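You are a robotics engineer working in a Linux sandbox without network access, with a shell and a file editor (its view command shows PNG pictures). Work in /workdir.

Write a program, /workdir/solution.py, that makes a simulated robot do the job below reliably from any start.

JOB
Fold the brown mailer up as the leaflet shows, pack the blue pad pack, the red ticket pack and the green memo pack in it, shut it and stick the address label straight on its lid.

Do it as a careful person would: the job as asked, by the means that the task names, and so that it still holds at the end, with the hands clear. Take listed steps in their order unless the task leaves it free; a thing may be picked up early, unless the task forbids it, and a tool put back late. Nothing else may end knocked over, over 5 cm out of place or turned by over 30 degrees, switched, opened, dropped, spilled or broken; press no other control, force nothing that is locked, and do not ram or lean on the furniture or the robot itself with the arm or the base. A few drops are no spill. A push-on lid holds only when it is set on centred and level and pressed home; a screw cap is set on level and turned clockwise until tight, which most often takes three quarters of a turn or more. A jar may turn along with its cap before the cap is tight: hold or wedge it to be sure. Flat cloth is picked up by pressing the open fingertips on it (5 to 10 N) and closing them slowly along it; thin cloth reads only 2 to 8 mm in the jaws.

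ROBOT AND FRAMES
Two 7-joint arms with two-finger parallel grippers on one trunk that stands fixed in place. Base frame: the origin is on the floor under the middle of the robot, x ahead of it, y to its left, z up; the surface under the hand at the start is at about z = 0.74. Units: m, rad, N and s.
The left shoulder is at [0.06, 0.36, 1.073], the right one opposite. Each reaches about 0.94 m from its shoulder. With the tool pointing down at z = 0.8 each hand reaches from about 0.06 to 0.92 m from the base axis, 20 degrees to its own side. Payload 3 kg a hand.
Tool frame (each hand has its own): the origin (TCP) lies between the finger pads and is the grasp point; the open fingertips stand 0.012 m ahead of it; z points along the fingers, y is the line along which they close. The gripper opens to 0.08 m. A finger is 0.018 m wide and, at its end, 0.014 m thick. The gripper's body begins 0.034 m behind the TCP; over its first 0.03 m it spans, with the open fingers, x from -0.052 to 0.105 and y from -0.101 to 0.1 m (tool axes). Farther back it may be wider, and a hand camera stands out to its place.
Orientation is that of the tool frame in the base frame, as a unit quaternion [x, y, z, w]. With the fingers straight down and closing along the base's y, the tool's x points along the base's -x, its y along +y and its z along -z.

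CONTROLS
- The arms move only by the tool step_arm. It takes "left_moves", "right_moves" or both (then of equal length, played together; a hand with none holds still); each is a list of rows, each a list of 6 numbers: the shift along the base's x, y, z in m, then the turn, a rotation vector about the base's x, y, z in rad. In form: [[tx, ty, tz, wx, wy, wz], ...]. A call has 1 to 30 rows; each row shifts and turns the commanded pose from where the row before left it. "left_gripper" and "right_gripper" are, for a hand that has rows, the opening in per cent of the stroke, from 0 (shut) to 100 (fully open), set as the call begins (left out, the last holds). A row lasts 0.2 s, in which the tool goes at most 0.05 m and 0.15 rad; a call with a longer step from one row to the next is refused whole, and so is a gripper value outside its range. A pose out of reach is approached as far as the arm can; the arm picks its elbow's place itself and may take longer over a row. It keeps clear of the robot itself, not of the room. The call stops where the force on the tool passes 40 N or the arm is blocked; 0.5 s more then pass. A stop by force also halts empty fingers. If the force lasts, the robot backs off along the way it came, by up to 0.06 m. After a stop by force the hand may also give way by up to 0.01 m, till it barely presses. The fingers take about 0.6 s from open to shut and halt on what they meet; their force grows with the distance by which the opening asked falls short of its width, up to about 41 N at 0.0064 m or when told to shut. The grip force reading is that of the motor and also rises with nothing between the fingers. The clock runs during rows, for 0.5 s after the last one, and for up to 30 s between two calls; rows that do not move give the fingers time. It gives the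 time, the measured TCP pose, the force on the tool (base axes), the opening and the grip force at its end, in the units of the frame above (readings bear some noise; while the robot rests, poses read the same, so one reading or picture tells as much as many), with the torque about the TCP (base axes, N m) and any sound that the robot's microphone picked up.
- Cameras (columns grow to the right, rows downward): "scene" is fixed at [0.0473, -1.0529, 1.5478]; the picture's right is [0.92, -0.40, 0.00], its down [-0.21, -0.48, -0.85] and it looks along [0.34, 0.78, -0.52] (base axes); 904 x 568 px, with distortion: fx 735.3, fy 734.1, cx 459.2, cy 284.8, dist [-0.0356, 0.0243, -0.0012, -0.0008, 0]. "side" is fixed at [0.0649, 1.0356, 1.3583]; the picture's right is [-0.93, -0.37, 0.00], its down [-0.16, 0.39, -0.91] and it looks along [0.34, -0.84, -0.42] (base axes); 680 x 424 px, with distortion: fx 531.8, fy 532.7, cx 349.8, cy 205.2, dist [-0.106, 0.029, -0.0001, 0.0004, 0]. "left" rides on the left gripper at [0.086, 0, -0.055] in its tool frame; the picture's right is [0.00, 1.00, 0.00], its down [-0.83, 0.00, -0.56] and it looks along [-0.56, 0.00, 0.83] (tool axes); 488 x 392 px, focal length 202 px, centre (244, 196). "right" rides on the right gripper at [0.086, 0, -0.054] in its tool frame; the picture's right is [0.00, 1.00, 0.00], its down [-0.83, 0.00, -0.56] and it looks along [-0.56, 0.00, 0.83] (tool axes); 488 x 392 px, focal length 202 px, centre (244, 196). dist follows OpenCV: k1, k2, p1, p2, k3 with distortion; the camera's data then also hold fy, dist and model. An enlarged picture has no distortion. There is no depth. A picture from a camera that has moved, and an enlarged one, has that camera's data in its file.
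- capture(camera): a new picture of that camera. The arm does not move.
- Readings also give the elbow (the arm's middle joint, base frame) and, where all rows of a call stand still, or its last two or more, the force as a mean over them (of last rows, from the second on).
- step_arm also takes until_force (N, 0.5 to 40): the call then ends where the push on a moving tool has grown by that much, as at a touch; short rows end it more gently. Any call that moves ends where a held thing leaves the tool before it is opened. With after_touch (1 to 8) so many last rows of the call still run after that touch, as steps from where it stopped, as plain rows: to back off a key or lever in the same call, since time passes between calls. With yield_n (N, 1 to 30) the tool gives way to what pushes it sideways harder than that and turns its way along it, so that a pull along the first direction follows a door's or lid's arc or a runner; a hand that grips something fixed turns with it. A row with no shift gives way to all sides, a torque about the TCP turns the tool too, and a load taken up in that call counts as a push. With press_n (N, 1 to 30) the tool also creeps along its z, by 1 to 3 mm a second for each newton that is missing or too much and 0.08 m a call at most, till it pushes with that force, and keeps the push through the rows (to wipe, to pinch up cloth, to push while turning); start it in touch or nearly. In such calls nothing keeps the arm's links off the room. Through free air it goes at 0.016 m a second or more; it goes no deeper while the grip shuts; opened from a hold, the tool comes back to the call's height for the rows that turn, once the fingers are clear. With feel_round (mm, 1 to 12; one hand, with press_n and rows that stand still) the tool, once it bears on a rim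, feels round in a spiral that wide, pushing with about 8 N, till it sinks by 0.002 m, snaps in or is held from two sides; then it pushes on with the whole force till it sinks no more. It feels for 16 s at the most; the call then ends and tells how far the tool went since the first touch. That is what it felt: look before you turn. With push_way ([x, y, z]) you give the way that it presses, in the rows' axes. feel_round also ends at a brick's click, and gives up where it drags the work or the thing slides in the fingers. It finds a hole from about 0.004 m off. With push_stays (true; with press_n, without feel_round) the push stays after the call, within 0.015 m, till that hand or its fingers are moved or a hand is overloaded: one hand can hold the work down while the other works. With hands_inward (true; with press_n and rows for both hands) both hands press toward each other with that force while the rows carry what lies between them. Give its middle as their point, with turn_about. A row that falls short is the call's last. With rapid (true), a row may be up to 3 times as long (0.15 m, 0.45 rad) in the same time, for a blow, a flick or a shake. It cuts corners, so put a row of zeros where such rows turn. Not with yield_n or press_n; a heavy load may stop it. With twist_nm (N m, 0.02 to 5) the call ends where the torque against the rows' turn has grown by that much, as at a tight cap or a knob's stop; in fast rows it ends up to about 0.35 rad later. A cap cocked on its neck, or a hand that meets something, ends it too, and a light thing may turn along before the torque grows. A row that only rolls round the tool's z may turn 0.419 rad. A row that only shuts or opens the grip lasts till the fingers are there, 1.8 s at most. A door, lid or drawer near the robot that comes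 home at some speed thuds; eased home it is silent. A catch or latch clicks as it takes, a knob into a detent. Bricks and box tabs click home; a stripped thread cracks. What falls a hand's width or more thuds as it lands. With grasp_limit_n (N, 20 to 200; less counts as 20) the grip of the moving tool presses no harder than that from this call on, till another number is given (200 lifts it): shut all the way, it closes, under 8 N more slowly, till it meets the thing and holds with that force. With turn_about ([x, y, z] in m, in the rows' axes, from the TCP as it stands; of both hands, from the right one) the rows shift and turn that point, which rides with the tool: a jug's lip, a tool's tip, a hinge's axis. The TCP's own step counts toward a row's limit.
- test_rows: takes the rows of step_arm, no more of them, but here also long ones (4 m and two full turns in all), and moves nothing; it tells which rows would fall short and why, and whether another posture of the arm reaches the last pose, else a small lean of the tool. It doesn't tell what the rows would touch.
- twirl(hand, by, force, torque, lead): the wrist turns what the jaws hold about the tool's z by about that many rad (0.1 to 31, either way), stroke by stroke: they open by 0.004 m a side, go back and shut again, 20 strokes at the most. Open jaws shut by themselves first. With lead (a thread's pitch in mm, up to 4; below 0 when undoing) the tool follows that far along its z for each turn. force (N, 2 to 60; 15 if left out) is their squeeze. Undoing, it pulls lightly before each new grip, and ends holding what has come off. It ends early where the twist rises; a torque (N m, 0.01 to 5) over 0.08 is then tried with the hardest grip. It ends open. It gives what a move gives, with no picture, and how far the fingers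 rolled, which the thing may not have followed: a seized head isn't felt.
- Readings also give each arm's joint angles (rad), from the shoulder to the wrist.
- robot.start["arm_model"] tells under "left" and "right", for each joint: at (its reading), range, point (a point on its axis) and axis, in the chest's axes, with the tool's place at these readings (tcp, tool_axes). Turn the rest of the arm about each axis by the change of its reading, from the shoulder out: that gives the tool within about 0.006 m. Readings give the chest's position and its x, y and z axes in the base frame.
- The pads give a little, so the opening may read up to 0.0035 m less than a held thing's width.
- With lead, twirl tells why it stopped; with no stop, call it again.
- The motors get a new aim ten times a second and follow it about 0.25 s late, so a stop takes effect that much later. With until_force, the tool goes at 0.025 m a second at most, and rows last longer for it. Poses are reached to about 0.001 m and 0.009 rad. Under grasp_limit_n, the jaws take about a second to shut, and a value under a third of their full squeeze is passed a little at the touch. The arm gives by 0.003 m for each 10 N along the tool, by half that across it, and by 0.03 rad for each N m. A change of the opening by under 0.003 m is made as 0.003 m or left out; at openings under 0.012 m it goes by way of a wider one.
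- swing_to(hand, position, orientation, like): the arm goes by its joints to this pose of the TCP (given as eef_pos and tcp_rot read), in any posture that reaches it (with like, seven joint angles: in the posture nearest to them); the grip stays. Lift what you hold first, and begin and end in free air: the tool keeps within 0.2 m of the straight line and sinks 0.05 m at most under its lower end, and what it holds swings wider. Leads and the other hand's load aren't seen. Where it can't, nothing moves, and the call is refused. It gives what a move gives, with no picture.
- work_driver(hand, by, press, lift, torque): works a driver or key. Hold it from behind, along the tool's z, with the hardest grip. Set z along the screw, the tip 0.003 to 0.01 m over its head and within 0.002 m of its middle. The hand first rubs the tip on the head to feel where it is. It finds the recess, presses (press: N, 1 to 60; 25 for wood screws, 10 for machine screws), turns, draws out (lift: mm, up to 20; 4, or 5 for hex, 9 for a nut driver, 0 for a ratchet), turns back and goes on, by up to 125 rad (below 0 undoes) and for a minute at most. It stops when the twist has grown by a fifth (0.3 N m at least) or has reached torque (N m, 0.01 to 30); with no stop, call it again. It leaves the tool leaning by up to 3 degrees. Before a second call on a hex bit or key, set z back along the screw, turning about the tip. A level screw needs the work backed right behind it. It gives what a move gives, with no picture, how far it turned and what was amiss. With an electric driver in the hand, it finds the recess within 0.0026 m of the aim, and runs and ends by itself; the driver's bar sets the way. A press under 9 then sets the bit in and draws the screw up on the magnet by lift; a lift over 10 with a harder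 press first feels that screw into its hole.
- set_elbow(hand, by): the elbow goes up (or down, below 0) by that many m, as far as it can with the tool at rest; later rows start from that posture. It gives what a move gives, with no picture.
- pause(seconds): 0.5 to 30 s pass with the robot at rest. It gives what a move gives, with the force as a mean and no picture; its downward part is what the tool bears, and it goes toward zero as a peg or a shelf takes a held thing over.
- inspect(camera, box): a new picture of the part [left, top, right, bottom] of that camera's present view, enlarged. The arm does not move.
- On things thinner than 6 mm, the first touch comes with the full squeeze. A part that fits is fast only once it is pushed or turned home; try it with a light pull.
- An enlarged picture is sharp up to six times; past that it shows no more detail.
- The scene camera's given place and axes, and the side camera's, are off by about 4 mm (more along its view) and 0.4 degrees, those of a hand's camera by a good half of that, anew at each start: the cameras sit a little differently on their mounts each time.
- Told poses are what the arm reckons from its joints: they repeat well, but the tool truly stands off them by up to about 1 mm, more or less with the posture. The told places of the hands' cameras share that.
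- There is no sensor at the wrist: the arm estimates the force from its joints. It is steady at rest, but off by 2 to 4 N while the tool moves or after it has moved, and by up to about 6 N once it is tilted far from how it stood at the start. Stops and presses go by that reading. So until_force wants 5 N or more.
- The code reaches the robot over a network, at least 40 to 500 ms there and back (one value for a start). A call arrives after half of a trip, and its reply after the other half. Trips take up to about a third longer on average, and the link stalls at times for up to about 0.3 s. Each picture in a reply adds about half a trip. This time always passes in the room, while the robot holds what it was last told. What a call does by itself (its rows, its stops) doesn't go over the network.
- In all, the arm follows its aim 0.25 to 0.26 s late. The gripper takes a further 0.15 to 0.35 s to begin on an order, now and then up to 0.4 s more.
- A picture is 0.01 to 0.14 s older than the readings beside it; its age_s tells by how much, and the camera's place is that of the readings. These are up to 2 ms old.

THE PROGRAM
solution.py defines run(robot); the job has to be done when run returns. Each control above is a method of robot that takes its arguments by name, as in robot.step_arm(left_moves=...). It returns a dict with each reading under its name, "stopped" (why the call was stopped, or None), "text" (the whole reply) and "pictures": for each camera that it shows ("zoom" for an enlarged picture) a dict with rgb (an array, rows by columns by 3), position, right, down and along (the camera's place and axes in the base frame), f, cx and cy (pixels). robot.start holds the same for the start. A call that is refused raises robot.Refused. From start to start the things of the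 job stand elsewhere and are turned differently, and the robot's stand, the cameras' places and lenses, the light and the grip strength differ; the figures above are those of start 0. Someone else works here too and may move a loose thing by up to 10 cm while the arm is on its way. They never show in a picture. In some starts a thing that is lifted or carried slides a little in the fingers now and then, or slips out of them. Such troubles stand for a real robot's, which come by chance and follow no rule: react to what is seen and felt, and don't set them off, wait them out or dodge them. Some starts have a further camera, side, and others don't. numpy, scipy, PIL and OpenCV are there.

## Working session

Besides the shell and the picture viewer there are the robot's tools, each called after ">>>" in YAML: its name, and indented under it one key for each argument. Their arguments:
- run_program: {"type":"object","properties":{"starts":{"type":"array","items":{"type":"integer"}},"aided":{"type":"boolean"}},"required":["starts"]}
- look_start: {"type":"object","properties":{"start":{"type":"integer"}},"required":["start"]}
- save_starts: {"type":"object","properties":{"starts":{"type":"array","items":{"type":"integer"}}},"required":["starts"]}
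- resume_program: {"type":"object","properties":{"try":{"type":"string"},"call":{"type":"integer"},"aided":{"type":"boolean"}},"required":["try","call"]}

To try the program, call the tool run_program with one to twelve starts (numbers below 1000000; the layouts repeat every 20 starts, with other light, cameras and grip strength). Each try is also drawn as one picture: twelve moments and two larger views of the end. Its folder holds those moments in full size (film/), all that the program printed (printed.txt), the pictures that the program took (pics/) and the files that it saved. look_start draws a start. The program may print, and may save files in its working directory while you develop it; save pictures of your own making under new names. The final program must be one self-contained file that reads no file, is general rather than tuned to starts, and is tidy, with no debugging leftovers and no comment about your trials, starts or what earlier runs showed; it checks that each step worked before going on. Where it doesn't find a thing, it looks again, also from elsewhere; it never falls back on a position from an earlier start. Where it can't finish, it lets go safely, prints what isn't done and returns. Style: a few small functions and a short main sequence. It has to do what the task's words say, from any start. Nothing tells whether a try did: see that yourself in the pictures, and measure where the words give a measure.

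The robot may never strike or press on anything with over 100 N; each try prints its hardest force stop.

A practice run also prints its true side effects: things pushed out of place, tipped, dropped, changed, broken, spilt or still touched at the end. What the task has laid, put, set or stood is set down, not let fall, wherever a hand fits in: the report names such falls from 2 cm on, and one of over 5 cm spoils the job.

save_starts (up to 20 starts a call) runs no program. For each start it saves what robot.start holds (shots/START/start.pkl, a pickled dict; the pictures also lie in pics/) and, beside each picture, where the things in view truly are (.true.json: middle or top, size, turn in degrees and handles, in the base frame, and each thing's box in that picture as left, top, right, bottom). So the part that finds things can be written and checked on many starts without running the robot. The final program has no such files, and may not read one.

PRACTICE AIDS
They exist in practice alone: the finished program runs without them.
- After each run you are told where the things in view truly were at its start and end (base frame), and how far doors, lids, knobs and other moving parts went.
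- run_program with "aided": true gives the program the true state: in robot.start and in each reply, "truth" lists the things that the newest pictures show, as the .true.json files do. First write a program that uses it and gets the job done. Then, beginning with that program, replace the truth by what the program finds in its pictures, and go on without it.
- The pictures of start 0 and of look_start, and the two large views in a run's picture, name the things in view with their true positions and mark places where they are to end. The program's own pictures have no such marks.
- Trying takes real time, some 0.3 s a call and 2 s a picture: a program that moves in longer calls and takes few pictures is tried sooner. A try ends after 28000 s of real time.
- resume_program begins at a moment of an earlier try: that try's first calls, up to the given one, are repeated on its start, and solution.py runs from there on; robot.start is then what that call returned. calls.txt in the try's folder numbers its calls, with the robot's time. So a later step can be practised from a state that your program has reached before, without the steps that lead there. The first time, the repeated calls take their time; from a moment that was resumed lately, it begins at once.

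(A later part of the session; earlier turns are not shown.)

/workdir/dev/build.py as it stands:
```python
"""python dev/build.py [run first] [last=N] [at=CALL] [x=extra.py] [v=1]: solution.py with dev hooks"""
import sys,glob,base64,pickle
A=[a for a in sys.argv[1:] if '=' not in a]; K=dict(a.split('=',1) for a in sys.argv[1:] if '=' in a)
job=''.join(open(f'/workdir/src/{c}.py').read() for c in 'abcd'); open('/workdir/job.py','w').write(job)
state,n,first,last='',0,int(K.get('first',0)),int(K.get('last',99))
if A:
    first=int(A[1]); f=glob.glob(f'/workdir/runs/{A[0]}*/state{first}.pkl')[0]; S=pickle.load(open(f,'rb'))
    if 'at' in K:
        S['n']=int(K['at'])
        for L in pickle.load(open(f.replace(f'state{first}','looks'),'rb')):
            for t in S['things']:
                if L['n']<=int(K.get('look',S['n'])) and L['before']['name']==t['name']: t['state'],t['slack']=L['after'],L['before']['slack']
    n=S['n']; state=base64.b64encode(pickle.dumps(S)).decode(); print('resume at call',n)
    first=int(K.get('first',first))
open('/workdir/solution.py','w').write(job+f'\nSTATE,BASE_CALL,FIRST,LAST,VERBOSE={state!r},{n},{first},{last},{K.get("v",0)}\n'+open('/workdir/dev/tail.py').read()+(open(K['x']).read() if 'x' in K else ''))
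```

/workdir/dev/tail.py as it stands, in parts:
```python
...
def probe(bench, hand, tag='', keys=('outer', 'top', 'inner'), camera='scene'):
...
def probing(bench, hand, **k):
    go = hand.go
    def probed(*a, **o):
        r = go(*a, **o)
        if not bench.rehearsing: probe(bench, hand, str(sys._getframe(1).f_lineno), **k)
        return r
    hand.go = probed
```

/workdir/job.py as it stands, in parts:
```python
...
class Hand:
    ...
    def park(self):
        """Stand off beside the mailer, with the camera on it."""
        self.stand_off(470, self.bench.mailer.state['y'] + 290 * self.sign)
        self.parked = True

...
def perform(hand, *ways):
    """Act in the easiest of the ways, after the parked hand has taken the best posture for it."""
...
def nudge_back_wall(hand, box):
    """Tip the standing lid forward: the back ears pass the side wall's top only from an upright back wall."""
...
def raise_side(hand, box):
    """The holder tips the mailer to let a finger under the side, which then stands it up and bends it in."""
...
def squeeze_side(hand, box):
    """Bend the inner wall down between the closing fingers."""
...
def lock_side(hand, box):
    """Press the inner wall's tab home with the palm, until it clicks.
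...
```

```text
truly, at the start (base frame, m): brown mailer middle [0.479, 0.109, 0.741], turned -118.0 degrees; blue pad pack middle [0.659, 0.399, 0.748], turned 71.0 degrees; brown mailer inside top [0.482, 0.107, 0.743], turned -118.0 degrees; red ticket pack middle [0.534, 0.382, 0.748], turned -147.0 degrees; green memo pack middle [0.362, 0.4, 0.748], turned 57.0 degrees; address label middle [0.546, -0.182, 0.816], turned -106.0 degrees; brown mailer right back ear middle [0.506, -0.022, 0.741], turned to 0.0 degrees (shut 90.0, open 0.0); brown mailer right outer wall middle [0.423, 0.004, 0.741], turned to -0.0 degrees (shut 90.0, open 0.0); brown mailer right wall top middle [0.404, -0.03, 0.741], turned to -0.0 degrees (shut 90.0, open 0.0); brown mailer back wall middle [0.556, 0.068, 0.741], turned to -0.0 degrees (shut 90.0, open 0.0); brown mailer right lid wing middle [0.584, -0.058, 0.741], turned to 0.0 degrees (shut 90.0, open 0.0); brown mailer right inner wall middle [0.386, -0.063, 0.741], turned to -0.0 degrees (shut 90.0, open 0.0); brown mailer right front ear middle [0.355, 0.059, 0.741], turned to -0.0 degrees (shut 90.0, open 0.0); brown mailer left inner wall middle [0.571, 0.282, 0.741], turned to -0.0 degrees (shut 90.0, open 0.0); brown mailer lid middle [0.631, 0.028, 0.741], turned to -0.0 degrees (shut 90.0, open 0.0); brown mailer front wall middle [0.403, 0.15, 0.741], turned to 0.0 degrees (shut 90.0, open 0.0)
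truly, at the end (base frame, m): brown mailer middle [0.504, -0.002, 0.741], turned -98.0 degrees; blue pad pack middle [0.502, -0.001, 0.751], turned 81.0 degrees; brown mailer inside top [0.508, -0.003, 0.743], turned -98.0 degrees; red ticket pack middle [0.504, -0.001, 0.767], turned -98.0 degrees; green memo pack middle [0.504, -0.001, 0.783], turned 82.0 degrees; address label middle [0.503, -0.023, 0.812], turned -98.0 degrees; label feeder middle [0.597, -0.197, 0.777], turned -106.0 degrees; brown mailer right wall top middle [0.492, -0.081, 0.813], turned to 89.4 degrees (shut 90.0, open 0.0); brown mailer left wall top middle [0.515, 0.077, 0.813], turned to 85.5 degrees (shut 90.0, open 0.0); brown mailer right outer wall middle [0.492, -0.085, 0.777], turned to 89.6 degrees (shut 90.0, open 0.0); brown mailer left front ear middle [0.486, 0.081, 0.776], turned to 89.5 degrees (shut 90.0, open 0.0); brown mailer right lid wing middle [0.496, -0.073, 0.784], turned to 90.6 degrees (shut 90.0, open 0.0); brown mailer right inner wall middle [0.493, -0.078, 0.778], turned to 90.0 degrees (shut 90.0, open 0.0); brown mailer right back ear middle [0.52, -0.085, 0.775], turned to 89.8 degrees (shut 90.0, open 0.0); brown mailer left outer wall middle [0.515, 0.081, 0.777], turned to 89.6 degrees (shut 90.0, open 0.0); brown mailer right front ear middle [0.464, -0.077, 0.776], turned to 89.5 degrees (shut 90.0, open 0.0)
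truly, parts that move: brown mailer right back ear turns from 90 (shut) to 0 (open) degrees: 0 at the start, -19.9 to 166.4 on the way, 89.8 at the end; brown mailer right outer wall turns from 90 (shut) to 0 (open) degrees: -0 at the start, -0.1 to 90.4 on the way, 89.6 at the end; brown mailer right wall top turns from 90 (shut) to 0 (open) degrees: -0 at the start, -0.4 to 99 on the way, 89.4 at the end; brown mailer back wall turns from 90 (shut) to 0 (open) degrees: -0 at the start, -0 to 145.1 on the way, 91.1 at the end; brown mailer right lid wing turns from 90 (shut) to 0 (open) degrees: 0 at the start, -12.4 to 164.4 on the way, 90.6 at the end; brown mailer right inner wall turns from 90 (shut) to 0 (open) degrees: -0 at the start, -0 to 110.4 on the way, 90 at the end; brown mailer right front ear turns from 90 (shut) to 0 (open) degrees: -0 at the start, -10.6 to 153.8 on the way, 89.5 at the end; brown mailer left inner wall turns from 90 (shut) to 0 (open) degrees: -0 at the start, -0 to 111.3 on the way, 93.9 at the end
END #530 1153s cpu 82

start 117: the program ran to its end; ended at 1488 s after 583 calls; force stops 0; side effects: none; picture: runs/097_start117/film.png
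truly, at the start (base frame, m): brown mailer middle [0.378, -0.078, 0.741], turned -77.0 degrees; blue pad pack middle [0.481, 0.238, 0.748], turned 97.0 degrees; brown mailer inside top [0.382, -0.077, 0.743], turned -77.0 degrees; red ticket pack middle [0.626, 0.241, 0.748], turned -139.0 degrees; green memo pack middle [0.359, 0.246, 0.748], turned -127.0 degrees; address label middle [0.51, -0.332, 0.816], turned -68.0 degrees; label feeder middle [0.559, -0.312, 0.777], turned -68.0 degrees; mailer leaflet middle [0.821, -0.083, 0.873], turned -80.0 degrees; brown mailer right lid wing middle [0.568, -0.133, 0.741], turned to 0.0 degrees (shut 90.0, open 0.0); brown mailer right back ear middle [0.485, -0.158, 0.741], turned to 0.0 degrees (shut 90.0, open 0.0); brown mailer left lid wing middle [0.522, 0.058, 0.741], turned to 0.0 degrees (shut 90.0, open 0.0); brown mailer tuck flap middle [0.625, -0.019, 0.741], turned to -0.0 degrees (shut 90.0, open 0.0); brown mailer lid middle [0.546, -0.038, 0.741], turned to -0.0 degrees (shut 90.0, open 0.0); brown mailer right inner wall middle [0.424, -0.268, 0.741], turned to -0.0 degrees (shut 90.0, open 0.0); brown mailer right wall top middle [0.415, -0.231, 0.741], turned to -0.0 degrees (shut 90.0, open 0.0); brown mailer right outer wall middle [0.406, -0.193, 0.741], turned to -0.0 degrees (shut 90.0, open 0.0)
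truly, at the end (base frame, m): brown mailer middle [0.506, -0.001, 0.741], turned -91.0 degrees; blue pad pack middle [0.506, 0.0, 0.751], turned -89.0 degrees; brown mailer inside top [0.51, -0.001, 0.743], turned -91.0 degrees; red ticket pack middle [0.505, 0.001, 0.767], turned -90.0 degrees; green memo pack middle [0.504, 0.004, 0.783], turned -91.0 degrees; address label middle [0.509, -0.02, 0.812], turned -90.0 degrees; label feeder middle [0.559, -0.312, 0.777], turned -68.0 degrees; brown mailer right wall top middle [0.505, -0.081, 0.812], turned to 90.6 degrees (shut 90.0, open 0.0); brown mailer left wall top middle [0.507, 0.08, 0.813], turned to 88.8 degrees (shut 90.0, open 0.0); brown mailer right outer wall middle [0.505, -0.084, 0.777], turned to 89.6 degrees (shut 90.0, open 0.0); brown mailer left outer wall middle [0.507, 0.083, 0.777], turned to 89.6 degrees (shut 90.0, open 0.0); brown mailer right front ear middle [0.476, -0.08, 0.776], turned to 89.6 degrees (shut 90.0, open 0.0); brown mailer left front ear middle [0.477, 0.08, 0.776], turned to 89.4 degrees (shut 90.0, open 0.0); brown mailer right lid wing middle [0.507, -0.072, 0.784], turned to 92.5 degrees (shut 90.0, open 0.0); brown mailer right inner wall middle [0.505, -0.077, 0.778], turned to 88.8 degrees (shut 90.0, open 0.0); brown mailer left lid wing middle [0.509, 0.07, 0.784], turned to 92.2 degrees (shut 90.0, open 0.0)
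truly, parts that move: brown mailer right lid wing turns from 90 (shut) to 0 (open) degrees: 0 at the start, -12.4 to 165.2 on the way, 92.5 at the end; brown mailer right back ear turns from 90 (shut) to 0 (open) degrees: 0 at the start, -23.4 to 167 on the way, 90 at the end; brown mailer left lid wing turns from 90 (shut) to 0 (open) degrees: 0 at the start, -1.5 to 164 on the way, 92.2 at the end; brown mailer tuck flap turns from 90 (shut) to 0 (open) degrees: -0 at the start, -0 to 114.4 on the way, 88.1 at the end; brown mailer lid turns from 90 (shut) to 0 (open) degrees: -0 at the start, -103.4 to 91.5 on the way, 91.5 at the end; brown mailer right inner wall turns from 90 (shut) to 0 (open) degrees: -0 at the start, -0 to 119.3 on the way, 88.8 at the end; brown mailer right wall top turns from 90 (shut) to 0 (open) degrees: -0 at the start, -0.4 to 98.6 on the way, 90.6 at the end; brown mailer right outer wall turns from 90 (shut) to 0 (open) degrees: -0 at the start, -0 to 90.4 on the way, 89.6 at the end
   #401 stow stopped in row 20 (left hand): the held thing left the tool; the commanded pose is now the []
put the packs in: the red ticket pack is not in the fingers
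END #583 1486s cpu 84

start 118: the program ran to its end; ended at 1160 s after 528 calls; force stops 0; side effects: none; picture: runs/097_start118/film.png
truly, at the start (base frame, m): brown mailer middle [0.395, -0.028, 0.741], turned -95.0 degrees; blue pad pack middle [0.601, 0.227, 0.748], turned -161.0 degrees; brown mailer inside top [0.399, -0.029, 0.743], turned -95.0 degrees; red ticket pack middle [0.578, 0.139, 0.748], turned 178.0 degrees; green memo pack middle [0.365, 0.236, 0.748], turned -151.0 degrees; address label middle [0.562, -0.269, 0.816], turned -122.0 degrees; label feeder middle [0.606, -0.298, 0.777], turned -122.0 degrees; brown mailer right back ear middle [0.472, -0.138, 0.741], turned to 0.0 degrees (shut 90.0, open 0.0); brown mailer right lid wing middle [0.558, -0.14, 0.741], turned to 0.0 degrees (shut 90.0, open 0.0); brown mailer right inner wall middle [0.379, -0.224, 0.741], turned to -0.0 degrees (shut 90.0, open 0.0); brown mailer right wall top middle [0.382, -0.186, 0.741], turned to -0.0 degrees (shut 90.0, open 0.0); brown mailer right outer wall middle [0.385, -0.147, 0.741], turned to -0.0 degrees (shut 90.0, open 0.0); brown mailer back wall middle [0.482, -0.036, 0.741], turned to -0.0 degrees (shut 90.0, open 0.0); brown mailer lid middle [0.567, -0.043, 0.741], turned to -0.0 degrees (shut 90.0, open 0.0); brown mailer left inner wall middle [0.411, 0.167, 0.741], turned to -0.0 degrees (shut 90.0, open 0.0); brown mailer right front ear middle [0.302, -0.124, 0.741], turned to -0.0 degrees (shut 90.0, open 0.0)
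truly, at the end (base frame, m): brown mailer middle [0.501, -0.019, 0.741], turned -92.0 degrees; blue pad pack middle [0.502, -0.015, 0.751], turned -91.0 degrees; brown mailer inside top [0.505, -0.019, 0.743], turned -92.0 degrees; red ticket pack middle [0.502, -0.013, 0.767], turned -91.0 degrees; green memo pack middle [0.503, -0.014, 0.783], turned -91.0 degrees; address label middle [0.505, -0.038, 0.812], turned -92.0 degrees; label feeder middle [0.606, -0.298, 0.777], turned -122.0 degrees; brown mailer right wall top middle [0.498, -0.099, 0.813], turned to 88.0 degrees (shut 90.0, open 0.0); brown mailer left wall top middle [0.504, 0.062, 0.813], turned to 88.4 degrees (shut 90.0, open 0.0); brown mailer right outer wall middle [0.498, -0.102, 0.777], turned to 89.6 degrees (shut 90.0, open 0.0); brown mailer left outer wall middle [0.504, 0.065, 0.777], turned to 89.6 degrees (shut 90.0, open 0.0); brown mailer right front ear middle [0.469, -0.097, 0.776], turned to 89.7 degrees (shut 90.0, open 0.0); brown mailer right lid wing middle [0.501, -0.09, 0.784], turned to 91.4 degrees (shut 90.0, open 0.0); brown mailer left front ear middle [0.475, 0.063, 0.776], turned to 89.5 degrees (shut 90.0, open 0.0); brown mailer right inner wall middle [0.499, -0.095, 0.778], turned to 91.5 degrees (shut 90.0, open 0.0); brown mailer left lid wing middle [0.506, 0.053, 0.784], turned to 90.0 degrees (shut 90.0, open 0.0)
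truly, parts that move: brown mailer right back ear turns from 90 (shut) to 0 (open) degrees: 0 at the start, -20.3 to 166.6 on the way, 90 at the end; brown mailer right lid wing turns from 90 (shut) to 0 (open) degrees: 0 at the start, -12 to 165.3 on the way, 91.4 at the end; brown mailer right inner wall turns from 90 (shut) to 0 (open) degrees: -0 at the start, -0 to 110.5 on the way, 91.5 at the end; brown mailer right wall top turns from 90 (shut) to 0 (open) degrees: -0 at the start, -0.5 to 99.1 on the way, 88 at the end; brown mailer right outer wall turns from 90 (shut) to 0 (open) degrees: -0 at the start, -0 to 90.4 on the way, 89.6 at the end; brown mailer back wall turns from 90 (shut) to 0 (open) degrees: -0 at the start, -0 to 145.2 on the way, 91.1 at the end; brown mailer lid turns from 90 (shut) to 0 (open) degrees: -0 at the start, -103.1 to 91.5 on the way, 91.5 at the end; brown mailer left inner wall turns from 90 (shut) to 0 (open) degrees: -0 at the start, -0 to 111.2 on the way, 91 at the end
   #53 stand_off  ["left hand out of reach, approached as far as the arm can: row 1 (row 1: the arm would meet the robot's body; s"]
make room: left hand: out of reach
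   #55 let_go  ["left hand out of reach, approached as far as the arm can: row 1 (row 1: the arm would meet the robot's body; s"]
left hand: out of reach
   #56 let_go  ['left hand out of reach, approached as far as the arm can: row 1']
   #58 let_go  ["left hand out of reach, approached as far as the arm can: row 1 (row 1: the arm would meet the robot's body; s"]
left hand: out of reach
 #60 118s make_room blue NOT FOUND [686.8 290.9 -21.6] q0.00 s0.67
 #60 118s make_room red NOT FOUND [538.8 310.8   0.3] q0.00 s0.83
END #528 1160s cpu 80

start 119: the program ran to its end; ended at 1364 s after 534 calls; force stops 1, the hardest at 49 N; side effects: none; picture: runs/097_start119/film.png
truly, at the start (base frame, m): brown mailer middle [0.503, 0.141, 0.741], turned -106.0 degrees; blue pad pack middle [0.684, 0.288, 0.748], turned 145.0 degrees; brown mailer inside top [0.507, 0.14, 0.743], turned -106.0 degrees; red ticket pack middle [0.444, 0.41, 0.748], turned -79.0 degrees; green memo pack middle [0.631, 0.412, 0.748], turned 97.0 degrees; address label middle [0.611, -0.201, 0.816], turned -74.0 degrees; brown mailer right inner wall middle [0.447, -0.047, 0.741], turned to -0.0 degrees (shut 90.0, open 0.0); brown mailer right wall top middle [0.458, -0.011, 0.741], turned to -0.0 degrees (shut 90.0, open 0.0); brown mailer right outer wall middle [0.469, 0.027, 0.741], turned to -0.0 degrees (shut 90.0, open 0.0); brown mailer right back ear middle [0.556, 0.018, 0.741], turned to 0.0 degrees (shut 90.0, open 0.0); brown mailer right front ear middle [0.392, 0.067, 0.741], turned to -0.0 degrees (shut 90.0, open 0.0); brown mailer right lid wing middle [0.64, -0.002, 0.741], turned to 0.0 degrees (shut 90.0, open 0.0); label feeder middle [0.662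, -0.187, 0.777], turned -74.0 degrees; brown mailer back wall middle [0.586, 0.116, 0.741], turned to -0.0 degrees (shut 90.0, open 0.0); brown mailer left inner wall middle [0.558, 0.329, 0.741], turned to -0.0 degrees (shut 90.0, open 0.0); brown mailer left wall top middle [0.548, 0.292, 0.741], turned to -0.0 degrees (shut 90.0, open 0.0)
truly, at the end (base frame, m): brown mailer middle [0.5, 0.003, 0.741], turned -90.0 degrees; blue pad pack middle [0.5, 0.005, 0.751], turned -89.0 degrees; brown mailer inside top [0.504, 0.003, 0.743], turned -90.0 degrees; red ticket pack middle [0.499, 0.005, 0.767], turned 90.0 degrees; green memo pack middle [0.499, 0.008, 0.783], turned -90.0 degrees; address label middle [0.502, -0.016, 0.812], turned -91.0 degrees; brown mailer right wall top middle [0.5, -0.077, 0.813], turned to 89.9 degrees (shut 90.0, open 0.0); brown mailer left wall top middle [0.499, 0.084, 0.813], turned to 87.6 degrees (shut 90.0, open 0.0); brown mailer right outer wall middle [0.5, -0.08, 0.777], turned to 89.6 degrees (shut 90.0, open 0.0); brown mailer left outer wall middle [0.499, 0.087, 0.777], turned to 89.6 degrees (shut 90.0, open 0.0); brown mailer right front ear middle [0.471, -0.077, 0.776], turned to 89.7 degrees (shut 90.0, open 0.0); brown mailer left front ear middle [0.47, 0.083, 0.776], turned to 89.5 degrees (shut 90.0, open 0.0); brown mailer right lid wing middle [0.502, -0.067, 0.784], turned to 92.9 degrees (shut 90.0, open 0.0); brown mailer left lid wing middle [0.502, 0.075, 0.784], turned to 92.0 degrees (shut 90.0, open 0.0); brown mailer right inner wall middle [0.5, -0.073, 0.778], turned to 89.5 degrees (shut 90.0, open 0.0); brown mailer left inner wall middle [0.499, 0.08, 0.778], turned to 91.9 degrees (shut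 90.0, open 0.0)
truly, parts that move: brown mailer right inner wall turns from 90 (shut) to 0 (open) degrees: -0 at the start, -0 to 113.2 on the way, 89.5 at the end; brown mailer right wall top turns from 90 (shut) to 0 (open) degrees: -0 at the start, -0.5 to 99 on the way, 89.9 at the end; brown mailer right outer wall turns from 90 (shut) to 0 (open) degrees: -0 at the start, -0 to 90.4 on the way, 89.6 at the end; brown mailer right back ear turns from 90 (shut) to 0 (open) degrees: 0 at the start, -17.7 to 166.9 on the way, 90 at the end; brown mailer right front ear turns from 90 (shut) to 0 (open) degrees: -0 at the start, -10.9 to 153.8 on the way, 89.7 at the end; brown mailer right lid wing turns from 90 (shut) to 0 (open) degrees: 0 at the start, -12.7 to 167.2 on the way, 92.9 at the end; brown mailer back wall turns from 90 (shut) to 0 (open) degrees: -0 at the start, -0 to 144.2 on the way, 91 at the end; brown mailer left inner wall turns from 90 (shut) to 0 (open) degrees: -0 at the start, -0 to 117.8 on the way, 91.9 at the end
END #534 1362s cpu 85
```

```bash
cd /workdir
sed -n '/== 4/,/== 5/p' runs/097_start115/log.txt | cut -c1-200; echo; sed -n '/== 1/,/== 2/p' runs/097_start118/log.txt | cut -c1-260; echo; sed -n '/== 8/,/== 9/p' runs/097_start117/log.txt | cut -c1-170; grep -h "passed its limit" runs/097*/log.txt | cut -c1-140;  sed -n '/== 10/,$p' runs/097_start113/log.txt | grep white | cut -c1-170
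```

```text
== 4 close the left side #144 341s cpu 32
 #146 341s locate_all brown [468.6  12.7  15.2] q0.92 s0.95 
 #146 341s locate_all blue [681.7 261.3 -54.8] q0.85 s0.75
 #146 341s locate_all red [538.7 299.   -0. ] q1.00 s0.75
 #146 341s locate_all green [416.3 302.1   0.8] q0.97 s0.58
  place [522. -20.   0.]
 #150 350s hold_front brown [468.8  12.4  15.2] q0.88 s0.93 
 #157 360s action brown [520.2 -20.1  -0. ] q0.88 s0.71 
 #168 393s crease brown [521.1 -20.8   0.1] q0.97 s0.71 back=69 lbe=90
 #175 415s crease brown [521.1 -20.6   0. ] q0.97 s0.64 lfe=90
   #202 lock_side left F [-3.9  2.3 18.8]
   #205 lock_side left F [-3.9  0.7 21.6]
   #208 lock_side left F [-2.2 -0.4 23. ]
   #211 lock_side left F [-2.8 -0.4 26.6]
close the left side: the left side wall did not lock
 #221 528s locate_all brown [521.4 -20.6  -0.2] q0.67 s0.66 louter=94 ltop=45 linner=55
 #221 528s locate_all blue [682.  261.6 -54.8] q0.82 s0.75
 #221 528s locate_all red [538.5 298.9  -0.2] q1.00 s0.83
 #221 528s locate_all green [415.8 300.9   0.7] q1.00 s0.75
  place [522. -20.   0.]
 #224 534s hold_front brown [521.  -20.1  -0.2] q0.64 s0.62 
 #231 544s action brown [521.4 -20.6   0.1] q0.79 s0.70 
   #248 lock_side left F [-3.4  0.8 16.3]
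   #251 lock_side left F [-3.5  0.6 21.7]
   #254 lock_side left F [-0.5  0.1 25.2]
   #257 lock_side left F [-1.4 -1.3 24. ]
close the left side: the left side wall did not lock
 #267 624s locate_all brown [522.  -21.1  -0.1] q0.87 s0.79 louter=95 ltop=44 linner=55
 #267 624s locate_all blue [681.4 261.6 -54.7] q1.00 s0.75
 #267 624s locate_all red [538.5 298.8  -0.4] q1.00 s0.75
 #267 624s locate_all green [416.  300.4   0.8] q1.00 s0.75
  place [522. -20.   0.]
 #270 630s hold_front brown [521.8 -20.2  -0. ] q0.85 s0.75 
 #277 640s action brown [522.6 -19.6  -0.5] q0.87 s0.68 
   #293 lock_side  ['heard: click']
== 5 close the right side #299 691s cpu 48

== 1 make room #12 21s cpu 13
 #14 21s make_room blue [597.  232.   18.9] q0.80 s0.75
 #14 21s make_room red [575.8 141.2  -1.7] q0.81 s0.75
 #14 21s make_room green [363.5 237.4  29.6] q1.00 s0.75
 #18 42s fetch blue [599.9 229.2  19.3] q0.97 s0.75
 #28 62s make_room blue [686.8 290.9 -21.6] q0.92 s0.75
 #31 68s fetch red [577.5 141.   -1.5] q0.98 s0.67
 #41 87s make_room red [538.8 310.8   0.3] q1.00 s0.83
 #45 96s fetch green [363.7 237.6  30.1] q0.96 s0.67
   #53 stand_off  ["left hand out of reach, approached as far as the arm can: row 1 (row 1: the arm would meet the robot's body; s"]
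make room: left hand: out of reach
   #55 let_go  ["left hand out of reach, approached as far as the arm can: row 1 (row 1: the arm would meet the robot's body; s"]
left hand: out of reach
   #56 let_go  ['left hand out of reach, approached as far as the arm can: row 1']
   #58 let_go  ["left hand out of reach, approached as far as the arm can: row 1 (row 1: the arm would meet the robot's body; s"]
left hand: out of reach
 #60 118s make_room blue NOT FOUND [686.8 290.9 -21.6] q0.00 s0.67
 #60 118s make_room red NOT FOUND [538.8 310.8   0.3] q0.00 s0.83
 #60 118s make_room green [358.6 271.5  67.7] q1.00 s0.75
 #63 124s make_room blue [686.5 292.2 -21.4] q1.00 s0.67
 #63 124s make_room red [537.7 310.3   1.4] q1.00 s0.83
== 2 raise the front wall #63 124s cpu 26
== 10 lay the label on the lid #452 1020s cpu 76
 #454 1020s bring_label brown [498.1 -16.2  -1.2] q1.00 s0.98 
 #454 1020s bring_label white [ 560.2 -267.5  -32.2] q0.95 s1.00 slope0 pitch0 z76
 #456 1020s locate_all brown [498.1 -16.2  -1.2] q1.00 s0.98 
  place [500.1   3.8  -1.2]
 #460 1030s peel white [ 561.7 -268.9  -31.6] q0.72 s1.00 slope0 pitch0 z76
   #462 peel right F [-5.  -1.1 16.6]
 #469 1049s carry_over brown [502.3 -17.   -1.1] q0.95 s0.95 
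 #473 1056s hanging_label white [503.9 -32.2  -6.7] q0.94 s0.50 slope33 pitch0 z122
 #475 1058s hanging_label white [501.4 -29.9  -2. ] q1.00 s0.50 slope33 pitch0 z122
   #479 tack_label touch [1, 3] 
   #482 tack_label touch [1, 3] 
   #485 tack_label touch [2, 3] 
== 11 press the label down #492 1100s cpu 79
 #494 1100s press_label brown [499.2 -17.1  -2. ] q1.00 s0.80 
 #494 1100s press_label white [502.5 -38.3  -1.3] q0.95 s1.00 slope0 pitch0 z74
   #498 smooth_label touch [2, 1] 
   #501 smooth_label touch [2, 1] 
   #504 smooth_label touch [1, 1] 
   #508 smooth_label touch [1, 1] 
   #511 smooth_label touch [1, 1] 
   #514 smooth_label touch [2, 1] 
   #518 smooth_label touch [2, 1] 
   #521 smooth_label touch [1, 1] 
   #524 smooth_label touch [1, 1] 
 #528 1160s press_label brown [499.8 -17.3  -2.2] q1.00 s0.80 
 #528 1160s press_label white [503.  -38.6  -1.4] q0.94 s1.00 slope0 pitch0 z74
END #528 1160s cpu 80

== 8 put the packs in #353 949s cpu 58
 #355 949s locate_all brown [498.1  15.7  -7.5] q1.00 s0.73 
 #355 949s locate_all blue [490.3 311.3  -1.3] q0.94 s0.75
 #355 949s locate_all red [729.  259.6 -45.1] q1.00 s0.75
 #355 949s locate_all green [618.6 278.5 -89.9] q1.00 s0.67
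  place [462.  -8.   0.]
 #359 958s hold_front brown [498.1  16.5  -7.2] q1.00 s0.71 
 #366 972s action brown [461.5  -6.9   0.2] q1.00 s0.77 
 #372 987s pin_rim brown [461.8  -6.   -0. ] q0.99 s0.79 
   #374 pin_rim touch [1, 5] 
 #377 995s put_in brown [462.1  -5.9  -0.1] q0.99 s0.75 
 #377 995s put_in blue [490.5 310.5  -1.4] q0.93 s0.58
 #381 1005s fetch blue [490.  310.9  -0.6] q1.00 s0.75
 #393 1035s put_in brown [462.3  -5.6   0. ] q1.00 s0.86 
 #393 1035s put_in red [729.2 259.2 -45. ] q1.00 s0.75
 #397 1047s fetch red [729.6 261.4 -45. ] q1.00 s0.75
   #401 stow stopped in row 20 (left hand): the held thing left the tool; the commanded pose is now the []
put the packs in: the red ticket pack is not in the fingers
   #407 let_go right F [ 3.2 -3.4 17.3]
 #411 1081s locate_all brown [462.3  -5.7  -0.4] q1.00 s0.91 
 #411 1081s locate_all red [485.3 215.   79.6] q0.85 s0.67
 #411 1081s locate_all green [618.9 278.2 -89.9] q1.00 s0.67
  place [462.  -8.   0.]
 #415 1091s hold_front brown [461.9  -4.9  -0.6] q1.00 s0.91 
 #422 1105s action brown [461.9  -9.1   0. ] q1.00 s0.82 
 #428 1119s pin_rim brown [462.1  -8.1  -0.1] q1.00 s0.86 
   #430 pin_rim touch [1, 5] 
 #433 1127s put_in brown [462.3  -7.8  -0.2] q1.00 s0.88 
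 #433 1127s put_in red [484.8 215.1  79.4] q0.93 s0.67
 #437 1134s fetch red [484.5 214.5  79.7] q1.00 s0.75
 #449 1162s put_in brown [462.2  -7.7  -0.2] q0.99 s0.86 
 #449 1162s put_in green [618.4 278.2 -90.1] q1.00 s0.67
 #453 1172s fetch green [619.  281.  -89.9] q1.00 s0.38
== 9 shut the lid #465 1210s cpu 74
   #218 lock_side stopped in row 3 (left hand): the force on the tool passed its limit at 44 N (the readings ['heard: click']
   #361 lock_side stopped in row 3 (right hand): the force on the tool passed its limit at 40 N (the reading ['heard: click']
   #215 lock_side stopped in row 3 (left hand): the force on the tool passed its limit at 49 N (the readings ['heard: click']
 #464 1098s bring_label white [ 563.9 -334.5    6.4] q0.97 s1.00 slope0 pitch0 z76
 #480 1125s peel white [ 569.8 -330.2    6.3] q0.76 s1.00 slope0 pitch0 z76
 #483 1128s peel white [ 569.2 -330.7    6.4] q0.77 s1.00 slope0 pitch0 z76
 #496 1156s hanging_label white [501.9 -13.5  -3.2] q0.91 s0.50 slope34 pitch0 z122
 #498 1157s hanging_label white [502.6  -9.9  -0.2] q0.92 s0.50 slope34 pitch0 z122
 #517 1201s press_label white [501.9 -20.    1.6] q0.74 s1.00 slope0 pitch0 z75
 #551 1265s press_label white [502.3 -20.4   1.7] q0.74 s1.00 slope0 pitch0 z75
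```

View /workdir/runs/097_start115/film.png

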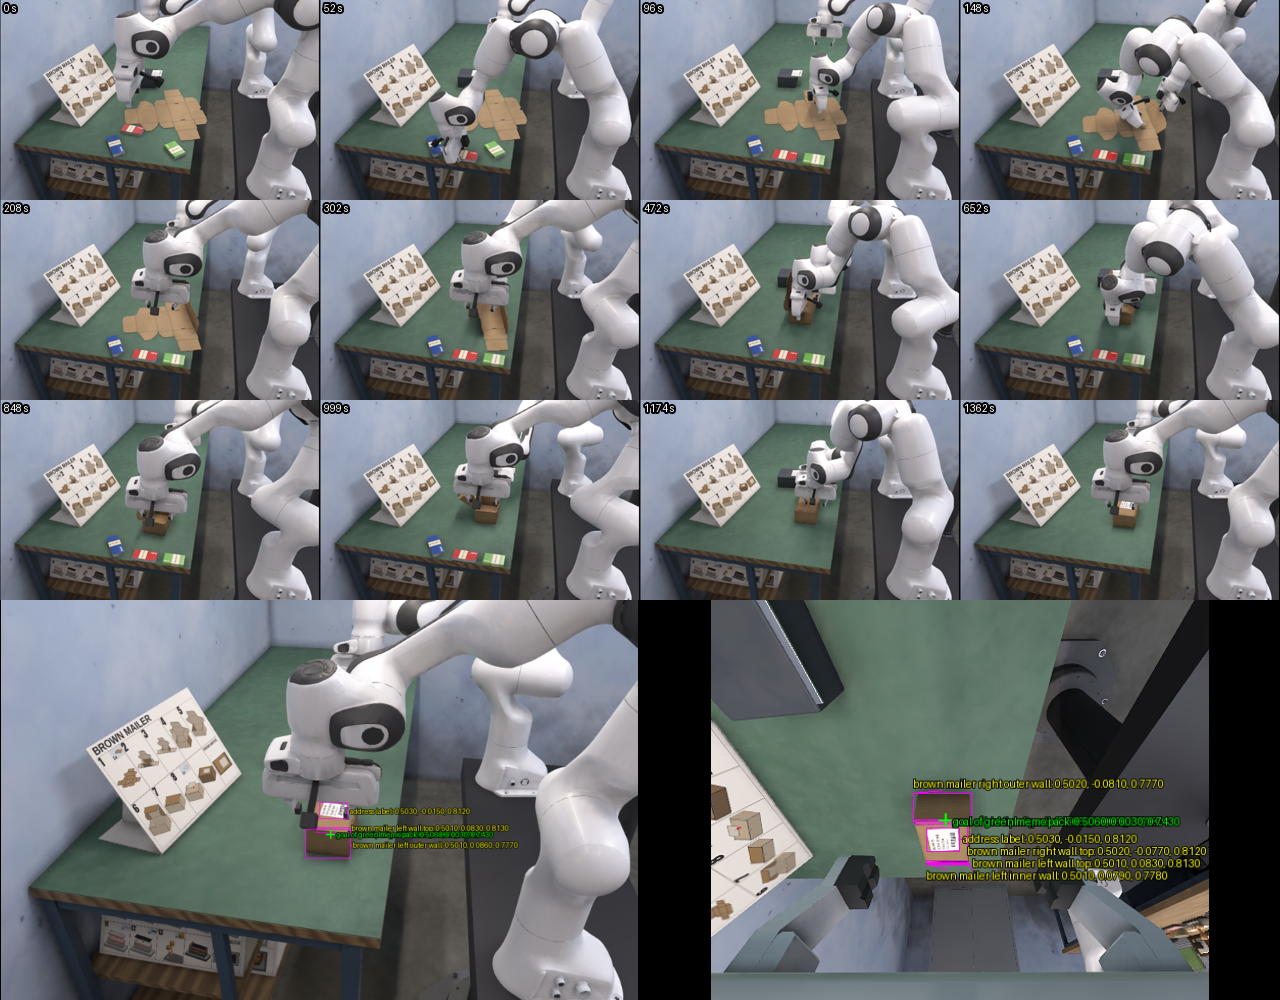

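```bash
cd /workdir && export OMP_NUM_THREADS=1 OPENBLAS_NUM_THREADS=1 && sed -n 174,202p runs/097_start115/calls.txt | tr '\n' ';' && cat > dev/e.py <<'E'
def SETUP(bench):
    box, hand = bench.mailer, bench.left
    hand.parked = True; bench.right.parked = False
    K = ('outer', 'top', 'inner', 'back ear', 'front ear', 'lid', 'tuck')
    probe(bench, hand, 'start', K)
    perform(hand, lambda: (nudge_back_wall(hand, box), hand.park()))
    probe(bench, hand, 'nudged', K)
    def roll():
        raise_side(hand, box)
        if not bench.rehearsing: probe(bench, hand, 'raised', K); probing(bench, hand, keys=K)
        squeeze_side(hand, box)
        lock_side(hand, box)
    perform(hand, roll)
E
python dev/build.py 097_start115 4 at=175 last=4 x=dev/e.py
```

```text
174 415.2 s capture;175 415.4 s capture;176 423.0 s step_arm;177 427.0 s step_arm;178 429.6 s step_arm;179 433.2 s step_arm;180 439.2 s step_arm;181 440.5 s step_arm;182 442.5 s step_arm;183 443.9 s step_arm;184 448.3 s step_arm;185 452.7 s step_arm;186 453.6 s step_arm;187 456.0 s step_arm;188 460.8 s step_arm;189 462.0 s step_arm;190 464.5 s step_arm;191 465.7 s step_arm;192 467.9 s step_arm;193 469.1 s step_arm;194 471.2 s step_arm;195 472.4 s step_arm;196 474.0 s step_arm;197 475.6 s step_arm;198 477.0 s step_arm;199 479.0 s step_arm;200 481.4 s step_arm;201 484.6 s step_arm;202 486.3 s step_arm;resume at call 175
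```

>>> resume_program:
  try: "097_start115"
  call: 175
  aided: true

```text
start 115: the program ran to its end; ended at 416 s after 1 calls; force stops 0; side effects: mailer front is still touched; picture: runs/098_start115/film.png
truly, at the start (base frame, m): brown mailer middle [0.445, -0.061, 0.741], turned -69.0 degrees; blue pad pack middle [0.685, 0.262, 0.748], turned -55.0 degrees; brown mailer inside top [0.449, -0.059, 0.743], turned -69.0 degrees; red ticket pack middle [0.642, 0.143, 0.748], turned -6.0 degrees; green memo pack middle [0.425, 0.239, 0.748], turned 132.0 degrees; address label middle [0.626, -0.341, 0.816], turned -85.0 degrees; label feeder middle [0.679, -0.336, 0.777], turned -85.0 degrees; brown mailer right back ear middle [0.562, -0.126, 0.741], turned to 0.0 degrees (shut 90.0, open 0.0); brown mailer right lid wing middle [0.641, -0.091, 0.741], turned to 0.0 degrees (shut 90.0, open 0.0); brown mailer right inner wall middle [0.515, -0.244, 0.741], turned to -0.0 degrees (shut 90.0, open 0.0); brown mailer right wall top middle [0.502, -0.208, 0.741], turned to -0.0 degrees (shut 90.0, open 0.0); brown mailer right outer wall middle [0.488, -0.172, 0.741], turned to -0.0 degrees (shut 90.0, open 0.0); brown mailer back wall middle [0.527, -0.03, 0.741], turned to -0.0 degrees (shut 90.0, open 0.0); brown mailer lid middle [0.607, 0.001, 0.741], turned to -0.0 degrees (shut 90.0, open 0.0); brown mailer right front ear middle [0.402, -0.187, 0.741], turned to -0.0 degrees (shut 90.0, open 0.0); brown mailer left lid wing middle [0.571, 0.092, 0.741], turned to 0.0 degrees (shut 90.0, open 0.0)
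truly, at the end (base frame, m): brown mailer middle [0.522, -0.019, 0.742], turned -90.0 degrees; blue pad pack middle [0.685, 0.262, 0.748], turned -55.0 degrees; brown mailer inside top [0.526, -0.019, 0.743], turned -90.0 degrees; red ticket pack middle [0.54, 0.3, 0.748], turned 0.0 degrees; green memo pack middle [0.417, 0.3, 0.748], turned 180.0 degrees; address label middle [0.626, -0.341, 0.816], turned -85.0 degrees; brown mailer right front ear middle [0.47, -0.122, 0.776], turned to -0.7 degrees (shut 90.0, open 0.0); brown mailer front wall middle [0.471, -0.019, 0.777], turned to 90.0 degrees (shut 90.0, open 0.0); brown mailer right outer wall middle [0.522, -0.138, 0.742], turned to 0.2 degrees (shut 90.0, open 0.0); brown mailer right wall top middle [0.522, -0.177, 0.742], turned to -0.4 degrees (shut 90.0, open 0.0); brown mailer right back ear middle [0.587, -0.122, 0.773], turned to -7.7 degrees (shut 90.0, open 0.0); brown mailer back wall middle [0.585, -0.02, 0.775], turned to 71.4 degrees (shut 90.0, open 0.0); brown mailer left front ear middle [0.494, 0.06, 0.776], turned to 90.9 degrees (shut 90.0, open 0.0); brown mailer right lid wing middle [0.613, -0.118, 0.855], turned to 0.1 degrees (shut 90.0, open 0.0); brown mailer right inner wall middle [0.522, -0.215, 0.742], turned to 0.3 degrees (shut 90.0, open 0.0); brown mailer lid middle [0.613, -0.02, 0.856], turned to -1.2 degrees (shut 90.0, open 0.0)
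truly, parts that move: brown mailer right back ear turns from 90 (shut) to 0 (open) degrees: 0 at the start, -21.2 to 0.1 on the way, -7.7 at the end; brown mailer right lid wing turns from 90 (shut) to 0 (open) degrees: 0 at the start, 0 to 0.1 on the way, 0.1 at the end; brown mailer right inner wall turns from 90 (shut) to 0 (open) degrees: -0 at the start, -0 to 0.5 on the way, 0.3 at the end; brown mailer right wall top turns from 90 (shut) to 0 (open) degrees: -0 at the start, -0.4 to 0.8 on the way, -0.4 at the end; brown mailer right outer wall turns from 90 (shut) to 0 (open) degrees: -0 at the start, -0 to 2.7 on the way, 0.2 at the end; brown mailer back wall turns from 90 (shut) to 0 (open) degrees: -0 at the start, -0 to 145.5 on the way, 71.4 at the end; brown mailer lid turns from 90 (shut) to 0 (open) degrees: -0 at the start, -1.6 to 10.6 on the way, -1.2 at the end; brown mailer right front ear turns from 90 (shut) to 0 (open) degrees: -0 at the start, -11.7 to -0 on the way, -0.7 at the end
Traceback (most recent call last):
  File "solution.py", line 1934, in run
    SETUP(bench); i = FIRST - 1
    ~~~~~^^^^^^^
  File "solution.py", line 1965, in SETUP
    probe(bench, hand, 'start', K)
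    ~~~~~^^^^^^^^^^^^^^^^^^^^^^^^^
  File "solution.py", line 1950, in probe
    a = np.radians(np.cumsum([now.get(f'{hand.name} {k}', np.nan) for k in keys])); tab = 83.2 + 1.5j + np.exp(1j * a) @ [71, 6.7, 72]
                                                                                                        ~~~~~~~~~~~~~~~^~~~~~~~~~~~~~~
ValueError: matmul: Input operand 1 has a mismatch in its core dimension 0, with gufunc signature (n?,k),(k,m?)->(n?,m?) (size 3 is different from 7)
```

```bash
cd /workdir && export OMP_NUM_THREADS=1 OPENBLAS_NUM_THREADS=1 && sed -i "s/np.nan) for k in keys\])); tab/np.nan) for k in keys[:3]])); tab/" dev/tail.py && python dev/build.py 097_start115 4 at=175 last=4 x=dev/e.py
```

```text
resume at call 175
```

>>> resume_program:
  try: "097_start115"
  call: 175
  aided: true

```text
start 115: the program ran to its end; ended at 492 s after 49 calls; force stops 0; side effects: mailer front is still touched; picture: runs/099_start115/film.png
truly, at the start (base frame, m): brown mailer middle [0.445, -0.061, 0.741], turned -69.0 degrees; blue pad pack middle [0.685, 0.262, 0.748], turned -55.0 degrees; brown mailer inside top [0.449, -0.059, 0.743], turned -69.0 degrees; red ticket pack middle [0.642, 0.143, 0.748], turned -6.0 degrees; green memo pack middle [0.425, 0.239, 0.748], turned 132.0 degrees; address label middle [0.626, -0.341, 0.816], turned -85.0 degrees; label feeder middle [0.679, -0.336, 0.777], turned -85.0 degrees; brown mailer right back ear middle [0.562, -0.126, 0.741], turned to 0.0 degrees (shut 90.0, open 0.0); brown mailer right lid wing middle [0.641, -0.091, 0.741], turned to 0.0 degrees (shut 90.0, open 0.0); brown mailer right inner wall middle [0.515, -0.244, 0.741], turned to -0.0 degrees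 (shut 90.0, open 0.0); brown mailer right wall top middle [0.502, -0.208, 0.741], turned to -0.0 degrees (shut 90.0, open 0.0); brown mailer right outer wall middle [0.488, -0.172, 0.741], turned to -0.0 degrees (shut 90.0, open 0.0); brown mailer back wall middle [0.527, -0.03, 0.741], turned to -0.0 degrees (shut 90.0, open 0.0); brown mailer lid middle [0.607, 0.001, 0.741], turned to -0.0 degrees (shut 90.0, open 0.0); brown mailer right front ear middle [0.402, -0.187, 0.741], turned to -0.0 degrees (shut 90.0, open 0.0); brown mailer left lid wing middle [0.571, 0.092, 0.741], turned to 0.0 degrees (shut 90.0, open 0.0)
truly, at the end (base frame, m): brown mailer middle [0.522, -0.02, 0.742], turned -90.0 degrees; blue pad pack middle [0.685, 0.262, 0.748], turned -55.0 degrees; brown mailer inside top [0.526, -0.021, 0.743], turned -90.0 degrees; red ticket pack middle [0.54, 0.3, 0.748], turned 0.0 degrees; green memo pack middle [0.417, 0.3, 0.748], turned 180.0 degrees; address label middle [0.626, -0.341, 0.816], turned -85.0 degrees; brown mailer right front ear middle [0.47, -0.123, 0.776], turned to -0.7 degrees (shut 90.0, open 0.0); brown mailer left wall top middle [0.522, 0.06, 0.813], turned to 90.9 degrees (shut 90.0, open 0.0); brown mailer left lid wing middle [0.579, 0.077, 0.862], turned to -1.3 degrees (shut 90.0, open 0.0); brown mailer front wall middle [0.47, -0.02, 0.777], turned to 89.8 degrees (shut 90.0, open 0.0); brown mailer left inner wall middle [0.522, 0.056, 0.778], turned to 88.5 degrees (shut 90.0, open 0.0); brown mailer left outer wall middle [0.522, 0.063, 0.777], turned to 89.6 degrees (shut 90.0, open 0.0); brown mailer right outer wall middle [0.522, -0.139, 0.742], turned to 0.4 degrees (shut 90.0, open 0.0); brown mailer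 left front ear middle [0.494, 0.06, 0.776], turned to 89.5 degrees (shut 90.0, open 0.0); brown mailer left back ear middle [0.552, 0.06, 0.776], turned to 89.4 degrees (shut 90.0, open 0.0); brown mailer lid middle [0.578, -0.021, 0.862], turned to -1.3 degrees (shut 90.0, open 0.0)
truly, parts that move: brown mailer right back ear turns from 90 (shut) to 0 (open) degrees: 0 at the start, -7.7 to 0 on the way, -7.7 at the end; brown mailer right lid wing turns from 90 (shut) to 0 (open) degrees: 0 at the start, 0 to 0.1 on the way, 0.1 at the end; brown mailer right inner wall turns from 90 (shut) to 0 (open) degrees: -0 at the start, -0 to 0.3 on the way, 0.3 at the end; brown mailer right wall top turns from 90 (shut) to 0 (open) degrees: -0 at the start, -0.4 to -0 on the way, -0.3 at the end; brown mailer right outer wall turns from 90 (shut) to 0 (open) degrees: -0 at the start, -0 to 2.8 on the way, 0.4 at the end; brown mailer back wall turns from 90 (shut) to 0 (open) degrees: -0 at the start, -0 to 86.4 on the way, 86.4 at the end; brown mailer lid turns from 90 (shut) to 0 (open) degrees: -0 at the start, -1.3 to 11.9 on the way, -1.3 at the end; brown mailer right front ear turns from 90 (shut) to 0 (open) degrees: -0 at the start, -0.7 to -0 on the way, -0.7 at the end
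#176 start tabnan,nan tip288.5,259.2  nan nan nan nan 91 -1 nan b71 f90 t0 [1 2 2] w80 g0 [0 1 2] 
#181 nudged tabnan,nan tip290.7,260.1  nan nan nan nan 91 1 nan b85 f90 t0 [1 2 2] w80 g0 [-2  0  0] 
#191 raised tab5.7,58.0 tip67.4,55.1  90 87 15 90 91 nan nan b82 f90 t0 [2 1 2] w64 g0 [-1  1  2] 
#193 1243 tab9.3,46.2 tip62.4,49.7  90 88 23 90 91 nan nan b83 f90 t0 [2 1 2] w64 g1 [-1 -1  2] 
#195 671 tab13.0,38.2 tip62.8,49.7  90 89 29 90 91 nan nan b83 f90 t0 [1 1 2] w46 g2 [-1  1  1] 
#197 1243 tab21.4,25.9 tip65.8,43.2  90 91 39 90 91 nan nan b83 f90 t0 [1 2 2] w46 g0 [-1  0  3] 
#199 671 tab25.0,21.6 tip66.2,43.1  90 91 43 90 91 nan nan b84 f90 t0 [1 1 2] w38 g2 [-1  2  2] 
#201 1243 tab32.4,15.4 tip68.5,39.2  90 92 50 90 91 nan nan b84 f90 t0 [1 2 2] w38 g1 [-3 -1  2] 
   #202 probed stopped in row 4 (left hand): the held thing left the tool; the commanded pose is now the  []
#204 671 tab39.1,10.3 tip69.8,39.3  90 93 56 90 91 nan nan b84 f90 t0 [1 0 2] w31 g2 [-1  3  1] 
#206 1245 tab51.3,4.4 tip72.7,30.5  90 94 66 90 91 nan nan b84 f90 t0 [1 0 2] w31 g3 [-1  2  3] 
   #207 probed stopped in row 4 (left hand): the held thing left the tool; the commanded pose is now the  []
#209 1247 tab57.2,4.5 tip75.5,29.5  89 83 82 89 89 nan nan b84 f90 t0 [1 0 2] w28 g1 [-1 -1  0] 
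   #210 probed stopped in row 5 (left hand): the held thing left the tool; the commanded pose is now the  []
#212 1247 tab64.9,3.2 tip78.6,30.4  89 77 94 89 90 nan nan b84 f90 t0 [1 1 2] w22 g4 [-1 -1  0] 
#214 1247 tab76.9,2.8 tip80.9,30.9  90 69 111 90 90 nan nan b84 f90 t0 [ 2 -1  2] w13 g17 [-1  2  0] 
#216 1257 tab77.0,3.0 tip80.2,31.4  90 68 112 90 90 nan nan b84 f90 t0 [1 1 2] w9 g20 [-1  0 -2] 
#218 1258 tab77.0,1.6 tip79.6,29.4  90 80 100 90 90 nan nan b85 f90 t0 [1 0 2] w9 g20 [-8  3 22] CLICK
#220 1259 tab75.8,0.3 tip78.1,27.7  90 91 88 90 90 nan nan b85 f90 t0 [1 0 2] w14 g0 [-9  2 23] 
#222 1265 tab75.7,0.5 tip82.1,31.0  90 91 88 89 90 nan nan b86 f90 t0 [2 0 2] w40 g0 [-2  0 -1] 
#224 1266 tab75.7,0.5 tip82.6,119.3  90 91 88 89 90 -1 nan bnan f90 t0 [1 0 2] w40 g0 [-1 -1  0] 
END #224 492s cpu 1
```

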